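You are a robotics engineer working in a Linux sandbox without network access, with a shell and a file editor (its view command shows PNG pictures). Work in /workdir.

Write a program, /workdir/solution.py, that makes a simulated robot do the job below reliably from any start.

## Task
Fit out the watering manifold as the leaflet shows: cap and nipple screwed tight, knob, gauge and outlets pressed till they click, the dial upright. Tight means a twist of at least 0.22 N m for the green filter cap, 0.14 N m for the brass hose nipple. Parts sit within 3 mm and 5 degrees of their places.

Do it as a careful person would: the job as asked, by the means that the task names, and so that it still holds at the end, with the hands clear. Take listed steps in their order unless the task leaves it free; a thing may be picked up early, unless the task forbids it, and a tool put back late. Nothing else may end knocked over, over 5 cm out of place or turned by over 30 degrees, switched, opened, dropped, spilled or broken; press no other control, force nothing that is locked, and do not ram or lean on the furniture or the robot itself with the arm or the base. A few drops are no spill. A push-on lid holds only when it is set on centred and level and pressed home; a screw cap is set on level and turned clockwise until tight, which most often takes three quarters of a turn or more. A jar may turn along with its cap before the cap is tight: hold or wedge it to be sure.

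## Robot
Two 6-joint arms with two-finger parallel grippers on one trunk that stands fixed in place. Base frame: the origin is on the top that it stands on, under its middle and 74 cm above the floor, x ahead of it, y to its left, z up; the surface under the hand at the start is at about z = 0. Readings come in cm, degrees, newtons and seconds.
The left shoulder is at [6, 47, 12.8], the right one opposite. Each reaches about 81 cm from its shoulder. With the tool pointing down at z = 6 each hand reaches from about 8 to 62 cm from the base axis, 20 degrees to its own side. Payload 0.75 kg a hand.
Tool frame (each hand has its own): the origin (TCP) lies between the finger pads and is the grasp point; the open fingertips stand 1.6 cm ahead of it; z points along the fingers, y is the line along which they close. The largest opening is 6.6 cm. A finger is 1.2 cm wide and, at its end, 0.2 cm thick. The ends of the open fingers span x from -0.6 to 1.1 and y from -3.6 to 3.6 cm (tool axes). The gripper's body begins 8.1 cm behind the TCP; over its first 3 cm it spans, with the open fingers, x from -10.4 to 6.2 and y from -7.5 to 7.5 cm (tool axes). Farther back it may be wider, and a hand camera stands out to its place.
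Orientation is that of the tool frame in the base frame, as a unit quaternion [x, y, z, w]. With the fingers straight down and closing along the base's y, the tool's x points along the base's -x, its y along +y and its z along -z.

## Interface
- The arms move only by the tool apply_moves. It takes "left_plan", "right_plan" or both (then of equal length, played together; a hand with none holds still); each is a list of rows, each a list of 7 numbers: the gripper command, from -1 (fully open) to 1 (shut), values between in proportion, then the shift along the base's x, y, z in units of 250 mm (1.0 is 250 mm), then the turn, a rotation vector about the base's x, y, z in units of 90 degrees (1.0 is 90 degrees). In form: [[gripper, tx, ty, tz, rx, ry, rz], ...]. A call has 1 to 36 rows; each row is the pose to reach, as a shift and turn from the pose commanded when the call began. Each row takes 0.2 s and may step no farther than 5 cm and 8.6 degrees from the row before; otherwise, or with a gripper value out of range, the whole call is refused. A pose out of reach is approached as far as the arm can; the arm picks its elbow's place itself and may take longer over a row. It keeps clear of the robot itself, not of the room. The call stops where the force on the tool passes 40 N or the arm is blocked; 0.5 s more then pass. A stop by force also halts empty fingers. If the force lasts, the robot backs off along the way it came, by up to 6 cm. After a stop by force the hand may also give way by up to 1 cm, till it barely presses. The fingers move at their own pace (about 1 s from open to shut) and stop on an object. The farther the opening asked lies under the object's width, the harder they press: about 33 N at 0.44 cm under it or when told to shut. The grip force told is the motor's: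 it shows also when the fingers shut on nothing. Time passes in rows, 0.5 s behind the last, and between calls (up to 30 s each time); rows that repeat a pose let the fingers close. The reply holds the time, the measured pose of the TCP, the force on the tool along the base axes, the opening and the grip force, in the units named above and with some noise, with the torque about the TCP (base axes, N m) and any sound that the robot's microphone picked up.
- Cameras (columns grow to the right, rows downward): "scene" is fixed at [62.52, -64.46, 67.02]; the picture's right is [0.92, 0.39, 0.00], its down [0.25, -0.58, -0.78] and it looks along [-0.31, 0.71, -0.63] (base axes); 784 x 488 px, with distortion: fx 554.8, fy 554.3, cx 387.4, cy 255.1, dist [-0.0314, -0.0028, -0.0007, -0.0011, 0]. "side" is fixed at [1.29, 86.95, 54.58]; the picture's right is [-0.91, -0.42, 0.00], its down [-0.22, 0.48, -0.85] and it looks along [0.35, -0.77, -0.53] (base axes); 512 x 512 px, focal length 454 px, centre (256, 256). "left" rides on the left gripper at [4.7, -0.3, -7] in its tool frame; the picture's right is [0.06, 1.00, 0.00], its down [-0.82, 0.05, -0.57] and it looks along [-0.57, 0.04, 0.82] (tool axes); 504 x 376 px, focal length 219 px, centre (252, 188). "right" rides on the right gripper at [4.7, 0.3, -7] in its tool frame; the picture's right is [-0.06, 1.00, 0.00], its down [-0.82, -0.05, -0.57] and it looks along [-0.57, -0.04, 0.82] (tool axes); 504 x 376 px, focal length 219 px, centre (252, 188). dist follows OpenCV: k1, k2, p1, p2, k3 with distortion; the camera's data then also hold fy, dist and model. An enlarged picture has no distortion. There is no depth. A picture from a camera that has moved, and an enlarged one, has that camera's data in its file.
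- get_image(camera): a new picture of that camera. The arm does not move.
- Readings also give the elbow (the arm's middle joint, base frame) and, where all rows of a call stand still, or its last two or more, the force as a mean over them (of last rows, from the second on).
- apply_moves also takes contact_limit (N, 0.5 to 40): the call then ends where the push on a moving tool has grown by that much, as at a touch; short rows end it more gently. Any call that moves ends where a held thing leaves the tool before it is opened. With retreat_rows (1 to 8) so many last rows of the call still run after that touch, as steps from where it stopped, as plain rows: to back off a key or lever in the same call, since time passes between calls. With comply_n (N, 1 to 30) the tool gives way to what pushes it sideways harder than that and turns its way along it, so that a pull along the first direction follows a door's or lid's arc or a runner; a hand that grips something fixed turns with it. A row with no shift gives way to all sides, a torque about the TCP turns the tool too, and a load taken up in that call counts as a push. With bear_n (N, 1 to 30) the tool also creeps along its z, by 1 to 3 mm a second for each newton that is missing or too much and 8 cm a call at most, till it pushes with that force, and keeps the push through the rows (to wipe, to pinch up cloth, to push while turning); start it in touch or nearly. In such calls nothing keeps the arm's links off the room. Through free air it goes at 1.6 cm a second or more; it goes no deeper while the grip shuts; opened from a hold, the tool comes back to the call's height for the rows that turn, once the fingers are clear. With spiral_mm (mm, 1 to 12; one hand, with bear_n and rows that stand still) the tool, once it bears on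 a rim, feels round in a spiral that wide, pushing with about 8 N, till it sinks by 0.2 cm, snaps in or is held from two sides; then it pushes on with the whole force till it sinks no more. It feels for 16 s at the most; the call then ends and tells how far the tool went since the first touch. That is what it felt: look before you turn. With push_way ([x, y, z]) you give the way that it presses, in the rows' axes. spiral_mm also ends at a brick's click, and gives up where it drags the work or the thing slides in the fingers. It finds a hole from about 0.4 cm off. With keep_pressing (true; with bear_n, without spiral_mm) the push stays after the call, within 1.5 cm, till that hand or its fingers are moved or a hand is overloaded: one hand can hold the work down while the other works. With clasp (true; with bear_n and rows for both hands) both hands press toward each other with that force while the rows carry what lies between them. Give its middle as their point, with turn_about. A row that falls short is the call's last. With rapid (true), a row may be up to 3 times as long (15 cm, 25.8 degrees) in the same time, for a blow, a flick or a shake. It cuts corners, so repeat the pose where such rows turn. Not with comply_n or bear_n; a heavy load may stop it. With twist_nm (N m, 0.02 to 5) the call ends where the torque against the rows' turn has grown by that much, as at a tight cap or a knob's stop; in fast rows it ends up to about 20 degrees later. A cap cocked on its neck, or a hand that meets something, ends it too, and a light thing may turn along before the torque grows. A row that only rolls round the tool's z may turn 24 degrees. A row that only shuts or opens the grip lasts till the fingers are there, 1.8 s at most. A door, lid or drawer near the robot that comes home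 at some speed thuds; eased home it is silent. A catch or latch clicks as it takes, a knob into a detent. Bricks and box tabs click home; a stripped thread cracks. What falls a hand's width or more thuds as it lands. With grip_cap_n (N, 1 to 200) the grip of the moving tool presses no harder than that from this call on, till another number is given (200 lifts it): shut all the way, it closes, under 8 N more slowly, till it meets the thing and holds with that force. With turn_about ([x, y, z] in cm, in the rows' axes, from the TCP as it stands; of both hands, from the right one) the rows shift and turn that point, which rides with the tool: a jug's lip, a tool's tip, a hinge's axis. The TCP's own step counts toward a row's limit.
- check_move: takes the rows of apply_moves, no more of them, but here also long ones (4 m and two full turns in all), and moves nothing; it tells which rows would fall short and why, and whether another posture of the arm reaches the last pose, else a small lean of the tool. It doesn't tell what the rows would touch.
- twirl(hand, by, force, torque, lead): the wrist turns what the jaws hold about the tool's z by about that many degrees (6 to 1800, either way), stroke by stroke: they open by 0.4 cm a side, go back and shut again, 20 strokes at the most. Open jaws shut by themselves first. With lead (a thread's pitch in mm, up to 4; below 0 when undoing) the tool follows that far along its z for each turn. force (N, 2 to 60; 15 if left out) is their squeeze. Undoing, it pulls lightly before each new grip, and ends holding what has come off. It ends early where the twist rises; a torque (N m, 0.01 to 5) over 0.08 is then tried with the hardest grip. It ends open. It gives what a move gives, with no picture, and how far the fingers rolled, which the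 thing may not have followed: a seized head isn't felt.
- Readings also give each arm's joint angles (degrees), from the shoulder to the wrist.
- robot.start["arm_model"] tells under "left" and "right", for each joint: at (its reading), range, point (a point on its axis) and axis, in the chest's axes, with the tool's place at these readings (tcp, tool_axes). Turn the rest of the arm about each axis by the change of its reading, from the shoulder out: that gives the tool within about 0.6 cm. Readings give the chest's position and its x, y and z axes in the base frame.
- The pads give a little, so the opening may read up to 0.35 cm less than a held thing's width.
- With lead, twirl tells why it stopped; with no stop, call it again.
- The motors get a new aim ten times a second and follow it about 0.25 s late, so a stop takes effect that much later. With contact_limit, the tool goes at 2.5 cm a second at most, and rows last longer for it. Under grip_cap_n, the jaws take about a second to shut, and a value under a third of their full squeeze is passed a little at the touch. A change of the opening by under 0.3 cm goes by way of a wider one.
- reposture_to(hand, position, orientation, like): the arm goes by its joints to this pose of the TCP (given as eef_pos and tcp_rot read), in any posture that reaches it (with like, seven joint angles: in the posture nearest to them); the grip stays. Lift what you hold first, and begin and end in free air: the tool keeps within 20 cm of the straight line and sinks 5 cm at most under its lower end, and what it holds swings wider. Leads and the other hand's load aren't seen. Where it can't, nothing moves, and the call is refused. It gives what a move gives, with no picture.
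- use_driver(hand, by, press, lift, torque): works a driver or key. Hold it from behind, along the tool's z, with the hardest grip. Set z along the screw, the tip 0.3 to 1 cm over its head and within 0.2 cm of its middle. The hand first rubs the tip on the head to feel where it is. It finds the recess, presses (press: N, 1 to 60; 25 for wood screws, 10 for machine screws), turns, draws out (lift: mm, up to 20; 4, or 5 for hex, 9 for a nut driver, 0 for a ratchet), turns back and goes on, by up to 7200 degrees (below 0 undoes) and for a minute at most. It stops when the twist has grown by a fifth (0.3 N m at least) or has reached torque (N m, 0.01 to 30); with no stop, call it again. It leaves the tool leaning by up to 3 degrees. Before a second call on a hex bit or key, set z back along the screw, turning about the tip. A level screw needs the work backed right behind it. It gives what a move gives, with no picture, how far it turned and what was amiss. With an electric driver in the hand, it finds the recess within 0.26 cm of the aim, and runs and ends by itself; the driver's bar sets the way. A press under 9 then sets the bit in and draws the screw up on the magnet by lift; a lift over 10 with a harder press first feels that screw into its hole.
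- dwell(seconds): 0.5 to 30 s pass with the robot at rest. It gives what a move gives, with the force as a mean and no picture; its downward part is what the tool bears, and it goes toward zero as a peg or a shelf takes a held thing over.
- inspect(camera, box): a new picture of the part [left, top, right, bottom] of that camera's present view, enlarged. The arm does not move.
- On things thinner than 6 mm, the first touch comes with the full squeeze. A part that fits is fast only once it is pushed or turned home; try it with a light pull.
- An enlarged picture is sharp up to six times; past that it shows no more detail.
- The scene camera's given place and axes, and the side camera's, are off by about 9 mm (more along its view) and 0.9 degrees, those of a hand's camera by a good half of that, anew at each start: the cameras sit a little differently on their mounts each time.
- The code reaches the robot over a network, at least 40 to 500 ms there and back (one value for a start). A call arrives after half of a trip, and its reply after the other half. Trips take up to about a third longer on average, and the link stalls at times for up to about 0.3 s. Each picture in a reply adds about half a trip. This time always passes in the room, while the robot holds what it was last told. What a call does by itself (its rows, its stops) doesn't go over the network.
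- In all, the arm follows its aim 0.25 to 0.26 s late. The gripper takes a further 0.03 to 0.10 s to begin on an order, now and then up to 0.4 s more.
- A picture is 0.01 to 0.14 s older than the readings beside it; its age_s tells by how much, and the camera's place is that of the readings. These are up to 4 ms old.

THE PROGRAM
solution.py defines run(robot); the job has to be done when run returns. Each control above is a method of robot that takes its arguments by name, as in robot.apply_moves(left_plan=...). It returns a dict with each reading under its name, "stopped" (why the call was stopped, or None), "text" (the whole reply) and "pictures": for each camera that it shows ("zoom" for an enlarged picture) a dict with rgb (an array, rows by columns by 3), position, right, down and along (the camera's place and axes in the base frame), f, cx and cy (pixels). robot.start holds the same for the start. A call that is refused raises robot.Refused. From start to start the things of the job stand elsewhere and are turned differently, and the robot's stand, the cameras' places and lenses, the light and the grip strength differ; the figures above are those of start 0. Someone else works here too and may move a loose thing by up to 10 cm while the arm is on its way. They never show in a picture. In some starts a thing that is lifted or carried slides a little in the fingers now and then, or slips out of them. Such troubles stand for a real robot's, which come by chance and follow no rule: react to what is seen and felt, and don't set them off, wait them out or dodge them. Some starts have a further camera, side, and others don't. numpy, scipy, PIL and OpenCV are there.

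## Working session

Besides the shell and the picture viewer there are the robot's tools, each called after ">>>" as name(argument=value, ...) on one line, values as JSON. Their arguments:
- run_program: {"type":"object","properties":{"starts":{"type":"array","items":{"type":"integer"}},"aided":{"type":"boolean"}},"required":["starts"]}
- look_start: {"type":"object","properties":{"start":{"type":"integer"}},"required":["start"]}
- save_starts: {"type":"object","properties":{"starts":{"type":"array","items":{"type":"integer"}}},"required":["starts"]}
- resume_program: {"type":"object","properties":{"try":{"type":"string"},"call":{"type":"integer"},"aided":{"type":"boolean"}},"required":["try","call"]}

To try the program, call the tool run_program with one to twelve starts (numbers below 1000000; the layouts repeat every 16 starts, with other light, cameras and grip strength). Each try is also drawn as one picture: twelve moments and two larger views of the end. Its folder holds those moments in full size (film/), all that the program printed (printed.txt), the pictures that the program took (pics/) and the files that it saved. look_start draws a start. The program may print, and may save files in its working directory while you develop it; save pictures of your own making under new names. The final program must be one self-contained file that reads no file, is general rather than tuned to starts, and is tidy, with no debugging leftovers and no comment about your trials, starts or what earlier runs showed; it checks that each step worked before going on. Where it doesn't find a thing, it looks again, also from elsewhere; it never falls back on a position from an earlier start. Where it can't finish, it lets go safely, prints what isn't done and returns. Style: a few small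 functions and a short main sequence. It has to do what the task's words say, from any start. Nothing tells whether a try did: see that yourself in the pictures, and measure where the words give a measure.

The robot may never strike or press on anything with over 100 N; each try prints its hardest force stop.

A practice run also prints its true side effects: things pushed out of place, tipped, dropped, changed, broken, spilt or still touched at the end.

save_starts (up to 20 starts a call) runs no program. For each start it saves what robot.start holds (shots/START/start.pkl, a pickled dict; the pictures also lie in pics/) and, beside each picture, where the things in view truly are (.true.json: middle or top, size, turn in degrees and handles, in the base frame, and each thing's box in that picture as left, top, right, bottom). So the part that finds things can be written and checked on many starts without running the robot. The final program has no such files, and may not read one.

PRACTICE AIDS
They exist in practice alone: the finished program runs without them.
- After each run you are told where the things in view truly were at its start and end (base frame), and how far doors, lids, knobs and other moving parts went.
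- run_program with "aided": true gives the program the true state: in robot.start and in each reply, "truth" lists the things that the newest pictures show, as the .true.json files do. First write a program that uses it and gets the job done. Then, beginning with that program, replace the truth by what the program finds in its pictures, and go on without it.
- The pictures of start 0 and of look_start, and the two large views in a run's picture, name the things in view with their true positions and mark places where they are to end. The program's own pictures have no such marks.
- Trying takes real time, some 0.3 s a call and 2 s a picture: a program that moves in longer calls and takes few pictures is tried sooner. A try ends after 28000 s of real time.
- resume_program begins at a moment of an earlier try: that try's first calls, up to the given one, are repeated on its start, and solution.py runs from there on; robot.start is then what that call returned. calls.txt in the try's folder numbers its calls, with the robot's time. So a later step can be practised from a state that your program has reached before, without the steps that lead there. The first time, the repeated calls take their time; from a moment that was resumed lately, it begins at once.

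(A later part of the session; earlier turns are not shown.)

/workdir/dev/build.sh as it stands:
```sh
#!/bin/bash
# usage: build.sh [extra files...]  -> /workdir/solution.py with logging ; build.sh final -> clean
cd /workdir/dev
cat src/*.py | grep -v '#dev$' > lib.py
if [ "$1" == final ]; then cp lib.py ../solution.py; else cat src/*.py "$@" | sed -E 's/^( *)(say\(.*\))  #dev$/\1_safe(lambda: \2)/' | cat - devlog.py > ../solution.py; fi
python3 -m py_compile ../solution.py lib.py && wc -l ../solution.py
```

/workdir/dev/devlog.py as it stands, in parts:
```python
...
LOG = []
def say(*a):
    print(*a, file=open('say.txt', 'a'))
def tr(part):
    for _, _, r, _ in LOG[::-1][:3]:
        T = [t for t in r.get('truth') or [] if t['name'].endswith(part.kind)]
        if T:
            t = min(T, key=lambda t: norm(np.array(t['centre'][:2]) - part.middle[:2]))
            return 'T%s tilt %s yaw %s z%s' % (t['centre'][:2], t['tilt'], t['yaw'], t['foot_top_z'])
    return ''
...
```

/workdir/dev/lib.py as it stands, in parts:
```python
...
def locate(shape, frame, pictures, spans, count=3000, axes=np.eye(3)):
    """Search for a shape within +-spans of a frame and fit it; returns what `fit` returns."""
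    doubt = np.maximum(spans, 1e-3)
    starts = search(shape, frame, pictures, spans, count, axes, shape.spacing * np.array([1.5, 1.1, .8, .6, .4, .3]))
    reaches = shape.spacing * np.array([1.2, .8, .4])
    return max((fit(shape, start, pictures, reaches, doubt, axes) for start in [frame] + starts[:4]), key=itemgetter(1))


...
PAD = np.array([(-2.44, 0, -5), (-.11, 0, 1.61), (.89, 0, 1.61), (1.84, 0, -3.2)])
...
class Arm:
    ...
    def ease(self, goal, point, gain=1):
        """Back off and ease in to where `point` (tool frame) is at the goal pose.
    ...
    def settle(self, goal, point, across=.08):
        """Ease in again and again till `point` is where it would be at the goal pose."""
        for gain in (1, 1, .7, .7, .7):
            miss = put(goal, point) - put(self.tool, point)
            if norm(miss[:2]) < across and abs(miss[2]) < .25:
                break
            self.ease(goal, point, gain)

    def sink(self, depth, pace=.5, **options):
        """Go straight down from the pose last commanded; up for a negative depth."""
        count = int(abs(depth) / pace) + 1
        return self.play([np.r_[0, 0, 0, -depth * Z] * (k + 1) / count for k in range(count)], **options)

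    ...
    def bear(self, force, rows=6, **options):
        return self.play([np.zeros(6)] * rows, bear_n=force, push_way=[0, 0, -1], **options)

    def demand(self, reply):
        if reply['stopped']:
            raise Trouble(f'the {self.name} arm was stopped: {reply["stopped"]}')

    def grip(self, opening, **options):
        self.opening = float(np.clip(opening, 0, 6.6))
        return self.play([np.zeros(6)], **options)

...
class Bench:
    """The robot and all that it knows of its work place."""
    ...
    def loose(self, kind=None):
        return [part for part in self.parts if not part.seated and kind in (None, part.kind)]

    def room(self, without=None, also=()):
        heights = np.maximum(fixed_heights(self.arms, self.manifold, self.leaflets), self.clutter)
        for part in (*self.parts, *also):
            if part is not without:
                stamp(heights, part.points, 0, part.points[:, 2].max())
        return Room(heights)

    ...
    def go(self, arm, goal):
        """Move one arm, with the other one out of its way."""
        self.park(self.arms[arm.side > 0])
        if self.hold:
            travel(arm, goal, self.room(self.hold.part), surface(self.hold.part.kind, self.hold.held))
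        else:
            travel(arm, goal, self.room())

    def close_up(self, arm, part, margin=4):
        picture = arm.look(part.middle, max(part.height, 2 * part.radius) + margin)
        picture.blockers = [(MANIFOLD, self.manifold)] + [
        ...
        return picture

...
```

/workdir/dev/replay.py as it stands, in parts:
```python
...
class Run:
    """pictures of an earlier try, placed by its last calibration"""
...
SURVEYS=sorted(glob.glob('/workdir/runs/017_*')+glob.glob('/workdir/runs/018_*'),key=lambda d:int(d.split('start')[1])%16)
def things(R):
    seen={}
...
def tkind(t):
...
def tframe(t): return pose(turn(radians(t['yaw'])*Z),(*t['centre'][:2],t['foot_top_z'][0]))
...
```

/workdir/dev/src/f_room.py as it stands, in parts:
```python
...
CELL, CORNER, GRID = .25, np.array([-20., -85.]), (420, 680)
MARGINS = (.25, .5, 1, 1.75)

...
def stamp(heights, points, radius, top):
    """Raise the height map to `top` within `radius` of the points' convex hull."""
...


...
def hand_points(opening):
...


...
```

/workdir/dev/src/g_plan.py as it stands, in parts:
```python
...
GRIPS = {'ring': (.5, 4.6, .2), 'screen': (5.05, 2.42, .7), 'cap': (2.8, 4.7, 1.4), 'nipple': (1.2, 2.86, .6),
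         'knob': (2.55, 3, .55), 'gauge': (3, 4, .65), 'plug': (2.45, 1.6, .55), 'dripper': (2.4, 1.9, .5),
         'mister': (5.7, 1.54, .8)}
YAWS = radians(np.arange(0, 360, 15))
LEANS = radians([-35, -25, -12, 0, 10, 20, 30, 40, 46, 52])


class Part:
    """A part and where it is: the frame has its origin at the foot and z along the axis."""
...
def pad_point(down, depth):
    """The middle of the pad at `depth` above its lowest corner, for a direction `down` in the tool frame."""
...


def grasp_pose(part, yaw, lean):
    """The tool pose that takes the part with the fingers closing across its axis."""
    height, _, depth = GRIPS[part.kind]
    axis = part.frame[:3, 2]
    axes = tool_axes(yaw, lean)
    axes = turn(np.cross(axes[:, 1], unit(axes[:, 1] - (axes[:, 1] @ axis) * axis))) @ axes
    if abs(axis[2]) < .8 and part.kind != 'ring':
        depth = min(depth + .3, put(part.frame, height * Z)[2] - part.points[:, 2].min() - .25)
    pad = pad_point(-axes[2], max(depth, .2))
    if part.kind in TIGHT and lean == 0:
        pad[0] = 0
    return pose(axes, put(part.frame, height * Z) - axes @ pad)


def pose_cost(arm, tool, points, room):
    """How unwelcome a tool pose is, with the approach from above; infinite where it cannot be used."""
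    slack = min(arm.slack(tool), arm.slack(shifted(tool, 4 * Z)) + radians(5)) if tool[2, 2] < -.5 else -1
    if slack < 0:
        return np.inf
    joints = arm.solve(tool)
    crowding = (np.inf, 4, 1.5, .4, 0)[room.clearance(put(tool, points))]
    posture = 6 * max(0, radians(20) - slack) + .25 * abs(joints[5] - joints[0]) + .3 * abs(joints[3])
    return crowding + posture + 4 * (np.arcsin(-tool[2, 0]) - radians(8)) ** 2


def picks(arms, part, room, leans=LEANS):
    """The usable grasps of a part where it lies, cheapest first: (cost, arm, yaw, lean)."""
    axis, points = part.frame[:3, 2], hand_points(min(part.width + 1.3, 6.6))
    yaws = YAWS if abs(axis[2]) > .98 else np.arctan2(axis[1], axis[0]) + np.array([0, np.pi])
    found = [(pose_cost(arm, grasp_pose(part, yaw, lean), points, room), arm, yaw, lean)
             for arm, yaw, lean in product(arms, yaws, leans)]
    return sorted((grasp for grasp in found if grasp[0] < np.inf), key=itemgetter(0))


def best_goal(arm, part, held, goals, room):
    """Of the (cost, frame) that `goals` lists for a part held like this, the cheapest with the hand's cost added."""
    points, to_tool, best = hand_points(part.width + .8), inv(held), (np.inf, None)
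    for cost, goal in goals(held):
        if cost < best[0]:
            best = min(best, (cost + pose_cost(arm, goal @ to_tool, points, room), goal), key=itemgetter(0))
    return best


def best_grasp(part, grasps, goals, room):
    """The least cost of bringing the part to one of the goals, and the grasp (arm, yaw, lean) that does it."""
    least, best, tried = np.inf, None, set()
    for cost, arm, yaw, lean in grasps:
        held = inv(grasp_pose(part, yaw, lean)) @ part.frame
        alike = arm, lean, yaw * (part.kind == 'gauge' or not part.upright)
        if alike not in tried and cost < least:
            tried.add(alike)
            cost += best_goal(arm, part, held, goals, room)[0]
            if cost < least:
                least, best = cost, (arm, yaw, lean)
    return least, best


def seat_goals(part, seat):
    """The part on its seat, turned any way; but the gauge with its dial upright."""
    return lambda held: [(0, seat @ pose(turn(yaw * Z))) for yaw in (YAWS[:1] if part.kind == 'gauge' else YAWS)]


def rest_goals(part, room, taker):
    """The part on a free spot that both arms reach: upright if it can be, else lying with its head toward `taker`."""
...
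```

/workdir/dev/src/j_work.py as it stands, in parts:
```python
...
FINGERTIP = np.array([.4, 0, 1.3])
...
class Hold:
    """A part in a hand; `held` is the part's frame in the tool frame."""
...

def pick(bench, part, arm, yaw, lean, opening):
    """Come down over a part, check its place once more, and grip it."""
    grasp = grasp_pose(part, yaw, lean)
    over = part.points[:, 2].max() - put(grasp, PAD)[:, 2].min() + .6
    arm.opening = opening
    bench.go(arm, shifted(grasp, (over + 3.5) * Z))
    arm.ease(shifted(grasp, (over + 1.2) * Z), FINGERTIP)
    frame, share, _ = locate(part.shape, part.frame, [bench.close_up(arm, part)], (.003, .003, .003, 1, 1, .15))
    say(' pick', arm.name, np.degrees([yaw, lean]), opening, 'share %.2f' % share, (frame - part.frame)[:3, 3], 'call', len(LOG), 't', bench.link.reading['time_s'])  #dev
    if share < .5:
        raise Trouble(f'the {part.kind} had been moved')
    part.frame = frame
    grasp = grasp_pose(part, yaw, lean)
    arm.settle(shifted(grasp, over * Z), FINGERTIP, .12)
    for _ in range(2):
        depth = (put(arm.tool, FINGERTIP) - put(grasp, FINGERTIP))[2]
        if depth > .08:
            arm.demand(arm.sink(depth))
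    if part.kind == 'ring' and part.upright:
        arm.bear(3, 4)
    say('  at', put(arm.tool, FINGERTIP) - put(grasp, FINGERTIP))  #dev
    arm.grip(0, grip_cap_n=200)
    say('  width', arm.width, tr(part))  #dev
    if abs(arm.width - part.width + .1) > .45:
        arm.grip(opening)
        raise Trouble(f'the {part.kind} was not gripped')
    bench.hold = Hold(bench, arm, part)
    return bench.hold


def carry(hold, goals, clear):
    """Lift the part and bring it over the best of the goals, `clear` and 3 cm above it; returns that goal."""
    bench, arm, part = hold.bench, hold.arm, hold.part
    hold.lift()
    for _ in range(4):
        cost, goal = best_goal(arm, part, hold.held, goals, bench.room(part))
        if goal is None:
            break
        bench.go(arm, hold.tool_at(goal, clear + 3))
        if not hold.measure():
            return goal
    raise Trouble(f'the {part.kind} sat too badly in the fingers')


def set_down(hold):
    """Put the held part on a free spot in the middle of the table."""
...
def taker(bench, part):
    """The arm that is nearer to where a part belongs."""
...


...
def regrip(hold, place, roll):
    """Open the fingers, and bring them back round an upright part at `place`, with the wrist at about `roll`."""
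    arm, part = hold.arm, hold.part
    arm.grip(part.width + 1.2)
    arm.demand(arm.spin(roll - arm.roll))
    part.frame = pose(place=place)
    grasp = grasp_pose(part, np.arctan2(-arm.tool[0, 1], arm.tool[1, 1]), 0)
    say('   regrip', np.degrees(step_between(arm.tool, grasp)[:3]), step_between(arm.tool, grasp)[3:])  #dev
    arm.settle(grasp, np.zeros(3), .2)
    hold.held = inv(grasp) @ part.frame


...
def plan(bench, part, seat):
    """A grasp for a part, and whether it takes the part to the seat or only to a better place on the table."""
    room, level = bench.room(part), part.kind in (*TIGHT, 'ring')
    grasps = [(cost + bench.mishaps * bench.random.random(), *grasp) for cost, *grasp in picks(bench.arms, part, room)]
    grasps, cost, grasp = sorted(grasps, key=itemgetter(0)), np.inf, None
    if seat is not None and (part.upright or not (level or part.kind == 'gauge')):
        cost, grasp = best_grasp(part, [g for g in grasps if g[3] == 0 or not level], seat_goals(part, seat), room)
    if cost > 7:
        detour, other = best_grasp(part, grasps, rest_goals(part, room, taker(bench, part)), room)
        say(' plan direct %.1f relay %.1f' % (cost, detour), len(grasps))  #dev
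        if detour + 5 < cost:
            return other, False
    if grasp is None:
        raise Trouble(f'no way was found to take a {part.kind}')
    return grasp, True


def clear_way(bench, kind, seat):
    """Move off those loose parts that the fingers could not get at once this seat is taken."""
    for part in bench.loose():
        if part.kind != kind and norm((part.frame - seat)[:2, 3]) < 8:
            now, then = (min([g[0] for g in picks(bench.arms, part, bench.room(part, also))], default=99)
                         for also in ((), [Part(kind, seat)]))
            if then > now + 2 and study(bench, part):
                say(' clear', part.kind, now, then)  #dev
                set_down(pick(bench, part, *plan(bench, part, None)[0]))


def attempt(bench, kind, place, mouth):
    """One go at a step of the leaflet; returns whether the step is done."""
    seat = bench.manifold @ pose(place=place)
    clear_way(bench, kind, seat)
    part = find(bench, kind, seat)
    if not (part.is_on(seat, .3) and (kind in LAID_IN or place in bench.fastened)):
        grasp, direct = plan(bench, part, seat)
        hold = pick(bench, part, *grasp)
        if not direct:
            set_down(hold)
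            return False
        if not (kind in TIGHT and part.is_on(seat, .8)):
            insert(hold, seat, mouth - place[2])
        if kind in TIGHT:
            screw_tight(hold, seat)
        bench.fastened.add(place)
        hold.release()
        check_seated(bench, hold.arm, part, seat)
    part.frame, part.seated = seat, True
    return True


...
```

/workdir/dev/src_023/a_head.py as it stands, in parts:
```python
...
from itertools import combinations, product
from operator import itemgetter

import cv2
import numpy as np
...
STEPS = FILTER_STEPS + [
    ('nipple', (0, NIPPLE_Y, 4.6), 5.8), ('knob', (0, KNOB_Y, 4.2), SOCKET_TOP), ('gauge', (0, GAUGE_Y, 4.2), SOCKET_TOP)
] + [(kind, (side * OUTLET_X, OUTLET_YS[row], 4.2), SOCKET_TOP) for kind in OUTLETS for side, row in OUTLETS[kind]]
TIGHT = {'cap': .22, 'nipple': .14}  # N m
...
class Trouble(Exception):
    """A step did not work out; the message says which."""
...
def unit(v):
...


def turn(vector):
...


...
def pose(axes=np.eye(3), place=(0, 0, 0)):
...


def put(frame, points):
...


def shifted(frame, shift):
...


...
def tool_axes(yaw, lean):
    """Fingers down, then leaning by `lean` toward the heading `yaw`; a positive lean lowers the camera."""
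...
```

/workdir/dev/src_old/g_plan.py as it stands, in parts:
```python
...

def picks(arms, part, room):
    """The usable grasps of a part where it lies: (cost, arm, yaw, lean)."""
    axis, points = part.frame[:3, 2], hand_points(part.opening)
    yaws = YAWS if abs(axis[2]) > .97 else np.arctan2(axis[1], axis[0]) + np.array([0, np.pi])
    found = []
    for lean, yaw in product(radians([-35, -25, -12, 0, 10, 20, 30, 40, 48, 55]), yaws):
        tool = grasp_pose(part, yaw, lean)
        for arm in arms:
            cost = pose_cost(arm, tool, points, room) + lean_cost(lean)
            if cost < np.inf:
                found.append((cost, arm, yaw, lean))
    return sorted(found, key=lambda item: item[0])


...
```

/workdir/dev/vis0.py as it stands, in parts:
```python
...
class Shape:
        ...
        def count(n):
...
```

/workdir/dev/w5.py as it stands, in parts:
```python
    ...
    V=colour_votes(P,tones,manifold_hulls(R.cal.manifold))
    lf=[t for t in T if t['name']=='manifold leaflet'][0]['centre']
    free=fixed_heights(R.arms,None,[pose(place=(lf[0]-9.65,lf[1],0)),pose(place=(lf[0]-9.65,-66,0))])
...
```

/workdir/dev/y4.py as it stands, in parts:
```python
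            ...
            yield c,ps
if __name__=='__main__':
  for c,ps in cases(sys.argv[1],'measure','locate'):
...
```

```bash
cd /workdir/dev; python3 - <<'E'
def sub(fn, old, new, cnt=1):
    s=open('src/'+fn).read(); assert s.count(old)>=1,(fn,old[:60]); open('src/'+fn,'w').write(s.replace(old,new,cnt))
def between(fn, a, b, new):
    s=open('src/'+fn).read(); i=s.index(a); j=s.index(b,i) if b else len(s); open('src/'+fn,'w').write(s[:i]+new+s[j:])
sub('f_room.py',"MARGINS = (.25, .5, 1, 1.75)","MARGINS, CROWDING = (0, .25, .5, 1, 1.75), (np.inf, 8, 4, 1.5, .4, 0)")
sub('a_head.py',"from operator import itemgetter\n","from operator import itemgetter\nfrom typing import NamedTuple\n")
sub('g_plan.py',"LEANS = radians([-35, -25, -12, 0, 10, 20, 30, 40, 46, 52])\n","""LEANS = radians([-35, -25, -12, 0, 10, 20, 30, 40, 46, 52])
# Ways to take a part that is hemmed in: their cost, the play between the open fingers and it, and a shift along x and z.
SQUEEZES = [(1.5, .8, 0, 0), (2.5, .8, .3, 0), (2.5, .8, -.3, 0), (3, .8, 0, -.25), (4, .8, .3, -.25), (4, .8, -.3, -.25)]
""")
between('g_plan.py',"def grasp_pose(","def pose_cost",'''class Grasp(NamedTuple):
    """A way to take a part, with the fingers closing across its axis."""
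    arm: Arm
    yaw: float
    lean: float
    play: float = 1.3
    x: float = 0
    z: float = 0

    def opening(self, part):
        return min(part.width + self.play, 6.6)

    def tool(self, part):
        height, _, depth = GRIPS[part.kind]
        axis, axes = part.frame[:3, 2], tool_axes(self.yaw, self.lean)
        axes = turn(np.cross(axes[:, 1], unit(axes[:, 1] - (axes[:, 1] @ axis) * axis))) @ axes
        if abs(axis[2]) < .8 and part.kind != 'ring':
            depth = min(depth + .3, put(part.frame, height * Z)[2] - part.points[:, 2].min() - .25)
        pad = pad_point(-axes[2], max(depth + self.z, .2))
        if part.kind in TIGHT and self.lean == 0:
            pad[0] = 0
        return pose(axes, put(part.frame, height * Z) - axes @ (pad - self.x * X))


''')
sub('g_plan.py',"crowding = (np.inf, 4, 1.5, .4, 0)[room","crowding = CROWDING[room")
between('g_plan.py',"def picks(","def best_goal",'''def picks(arms, part, room):
    """The usable grasps of a part where it lies, with their costs, cheapest first."""
    axis, found = part.frame[:3, 2], []
    yaws = YAWS if abs(axis[2]) > .98 else np.arctan2(axis[1], axis[0]) + np.array([0, np.pi])
    for extra, *squeeze in [(0,)] + SQUEEZES:
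        if sum(cost < extra + 1.5 for cost, _ in found) < 3:
            grasps = [Grasp(*choice, *squeeze) for choice in product(arms, yaws, LEANS)]
            points = hand_points(grasps[0].opening(part))
            found += [(extra + pose_cost(grasp.arm, grasp.tool(part), points, room), grasp) for grasp in grasps]
    return sorted((each for each in found if each[0] < np.inf), key=itemgetter(0))


''')
between('g_plan.py',"def best_grasp(","def seat_goals",'''def best_grasp(part, grasps, goals, room):
    """The least cost of bringing the part to one of the goals, and the grasp that does it."""
    least, best, tried = np.inf, None, set()
    for cost, grasp in sorted(grasps, key=itemgetter(0)):
        alike = grasp.arm, grasp.lean, grasp.yaw * (part.kind == 'gauge' or not part.upright)
        if alike not in tried and cost < least:
            tried.add(alike)
            cost += best_goal(grasp.arm, part, inv(grasp.tool(part)) @ part.frame, goals, room)[0]
            if cost < least:
                least, best = cost, grasp
    return least, best


''')
between('j_work.py',"def pick(","def carry",'''def pick(bench, part, grasp):
    """Come down over a part, check its place once more, and grip it."""
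    arm, tool = grasp.arm, grasp.tool(part)
    over = part.points[:, 2].max() - put(tool, PAD)[:, 2].min() + .6
    arm.opening = grasp.opening(part)
    bench.go(arm, shifted(tool, (over + 3.5) * Z))
    arm.ease(shifted(tool, (over + 1.2) * Z), FINGERTIP)
    frame, share, _ = locate(part.shape, part.frame, [bench.close_up(arm, part)], (.003, .003, .003, 1, 1, .15))
    say(' pick', arm.name, np.degrees(grasp[1:3]), grasp[3:], 'share %.2f' % share, (frame - part.frame)[:3, 3], 'call', len(LOG), 't', bench.link.reading['time_s'])  #dev
    if share < .5:
        raise Trouble(f'the {part.kind} had been moved')
    part.frame = frame
    tool = grasp.tool(part)
    arm.settle(shifted(tool, over * Z), FINGERTIP, .12)
    for _ in range(2):
        depth = (put(arm.tool, FINGERTIP) - put(tool, FINGERTIP))[2]
        if depth > .08:
            arm.demand(arm.sink(depth))
    if part.kind == 'ring' and part.upright:
        arm.bear(3, 4)
    say('  at', put(arm.tool, FINGERTIP) - put(tool, FINGERTIP))  #dev
    arm.grip(0, grip_cap_n=200)
    say('  width', arm.width, tr(part))  #dev
    if abs(arm.width - part.width + .1) > .45:
        arm.grip(grasp.opening(part))
        raise Trouble(f'the {part.kind} was not gripped')
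    bench.hold = Hold(bench, arm, part)
    return bench.hold


''')
sub('j_work.py',"grasp = grasp_pose(part, np.arctan2(-arm.tool[0, 1], arm.tool[1, 1]), 0)","grasp = Grasp(arm, np.arctan2(-arm.tool[0, 1], arm.tool[1, 1]), 0).tool(part)")
sub('j_work.py',"""    grasps = [(cost + bench.mishaps * bench.random.random(), *grasp) for cost, *grasp in picks(bench.arms, part, room)]
    grasps, cost, grasp = sorted(grasps, key=itemgetter(0)), np.inf, None
""","""    grasps = [(cost + bench.mishaps * bench.random.random(), grasp) for cost, grasp in picks(bench.arms, part, room)]
    cost, grasp = np.inf, None
""")
sub('j_work.py',"if g[3] == 0 or not level]","if g[1].lean == 0 or not level]")
sub('j_work.py',"set_down(pick(bench, part, *plan(bench, part, None)[0]))","set_down(pick(bench, part, plan(bench, part, None)[0]))")
sub('j_work.py',"hold = pick(bench, part, *grasp)","hold = pick(bench, part, grasp)")
E
./build.sh; cat > w3.py <<'E'
from replay import *
import sys
def world(R,T,grow=.3):
    lf=[t for t in T if t['name']=='manifold leaflet'][0]['centre']
    L=[pose(place=(lf[0]-9.65,lf[1],0)),pose(place=(lf[0]-9.65,-66,0))]
    base=np.zeros(GRID,np.float32)
    for t in T:
        if not tkind(t) and 'leaflet' not in t['name']:
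            c=put(pose(turn(radians(t['yaw'])*Z),(*t['centre'][:2],0)),list(product((-t['size'][0]/2,t['size'][0]/2),(-t['size'][1]/2,t['size'][1]/2),[0])))
            stamp(base,c,grow,t['size'][2])
    return base,L
def mkbench(R,T,grow=.3):
    b=Bench.__new__(Bench); b.link=R.link; b.arms=R.arms; b.calibration=R.cal; b.clutter,b.leaflets=world(R,T,grow); b.mishaps=0; b.random=np.random.default_rng(0); b.hold=None
    return b
def fmt(g): return '%s y%d l%d%s'%(g.arm.name[0],round(np.degrees(g.yaw)),round(np.degrees(g.lean)),'' if g.play==1.3 else str(g[3:]))
if __name__=='__main__':
  rnd=np.random.default_rng(int(sys.argv[1]))
  for d in SURVEYS[int(sys.argv[2])::int(sys.argv[3])]:
    R=Run(d); T=things(R); b=mkbench(R,T); t0=time.time(); M=b.manifold
    b.parts=[]
    for t in T:
        if tkind(t) and all(norm(p.frame[:2,3]-t['centre'][:2])>1 for p in b.parts): b.parts.append(Part(tkind(t),shifted(tframe(t),rnd.uniform(-.25,.25,3)*[1,1,0])))
    out=[]
    def relay(p,g):
        held=inv(g.tool(p))@p.frame; rm=b.room(p)
        p.frame=best_goal(g.arm,p,held,rest_goals(p,rm,taker(b,p)),rm)[1]
    for kind,at,mouth in STEPS:
        seat=M@pose(place=at)
        try:
            for q in b.loose():
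                if q.kind!=kind and norm((q.frame-seat)[:2,3])<8:
                    now,then=(min([g[0] for g in picks(b.arms,q,b.room(q,also))],default=99) for also in((),[Part(kind,seat)]))
                    if then>now+2: g=plan(b,q,None)[0]; out.append('CLEAR %s %.1f %.1f %s'%(q.kind,now,then,fmt(g))); relay(q,g)
            p=min(b.loose(kind),key=lambda p:abs(p.frame[0,3]-M[0,3]))
            for _ in range(3):
                g,direct=plan(b,p,seat); rm=b.room(p)
                c1=[c for c,x in picks(b.arms,p,rm) if x==g][0]
                if direct:
                    c2=best_goal(g.arm,p,inv(g.tool(p))@p.frame,seat_goals(p,seat),rm)[0]
                    if c1>2 or c2>2.5: out.append('%s %.1f+%.1f %s'%(kind,c1,c2,fmt(g)))
                    break
                out.append('RELAY %s %.1f %s'%(kind,c1,fmt(g))); relay(p,g)
            p.frame=seat;p.seated=True
        except (Trouble,ValueError) as e: out.append('FAIL %s %s'%(kind,e))
    print(int(d[-2:])%16,'; '.join(out),round(time.time()-t0),flush=True)
E
(python3 w3.py 1 0 2 > ../tmp/o1 2>&1 & python3 w3.py 1 1 2 > ../tmp/o2 2>&1; wait); sort -n ../tmp/o1 ../tmp/o2
```

```text
1592 ../solution.py
0 dripper 4.4+0.4 l y0 l20 27
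1  11
2 nipple 11.0+1.6 l y90 l0(0.8, 0.3, 0) 14
3 RELAY nipple 0.3 r y15 l20 13
4 RELAY nipple 1.0 l y345 l-12 15
5  10
6 RELAY gauge 0.4 l y315 l20 13
7 RELAY nipple 0.3 r y30 l20; CLEAR dripper 9.6 99.0 r y0 l40(0.8, 0.3, -0.25) 38
8  12
9 gauge 3.4+2.2 l y105 l-25 12
10 nipple 5.5+1.6 l y195 l0(0.8, 0, -0.25) 17
11  11
12  12
13 dripper 10.8+0.3 r y0 l20(0.8, 0.3, 0) 19
14 screen 2.3+0.6 l y300 l-12 12
15 dripper 2.1+0.4 l y345 l20 10
```

```bash
cd /workdir/dev; ./build.sh; cp -r src src_024
```

```text
1594 ../solution.py
```

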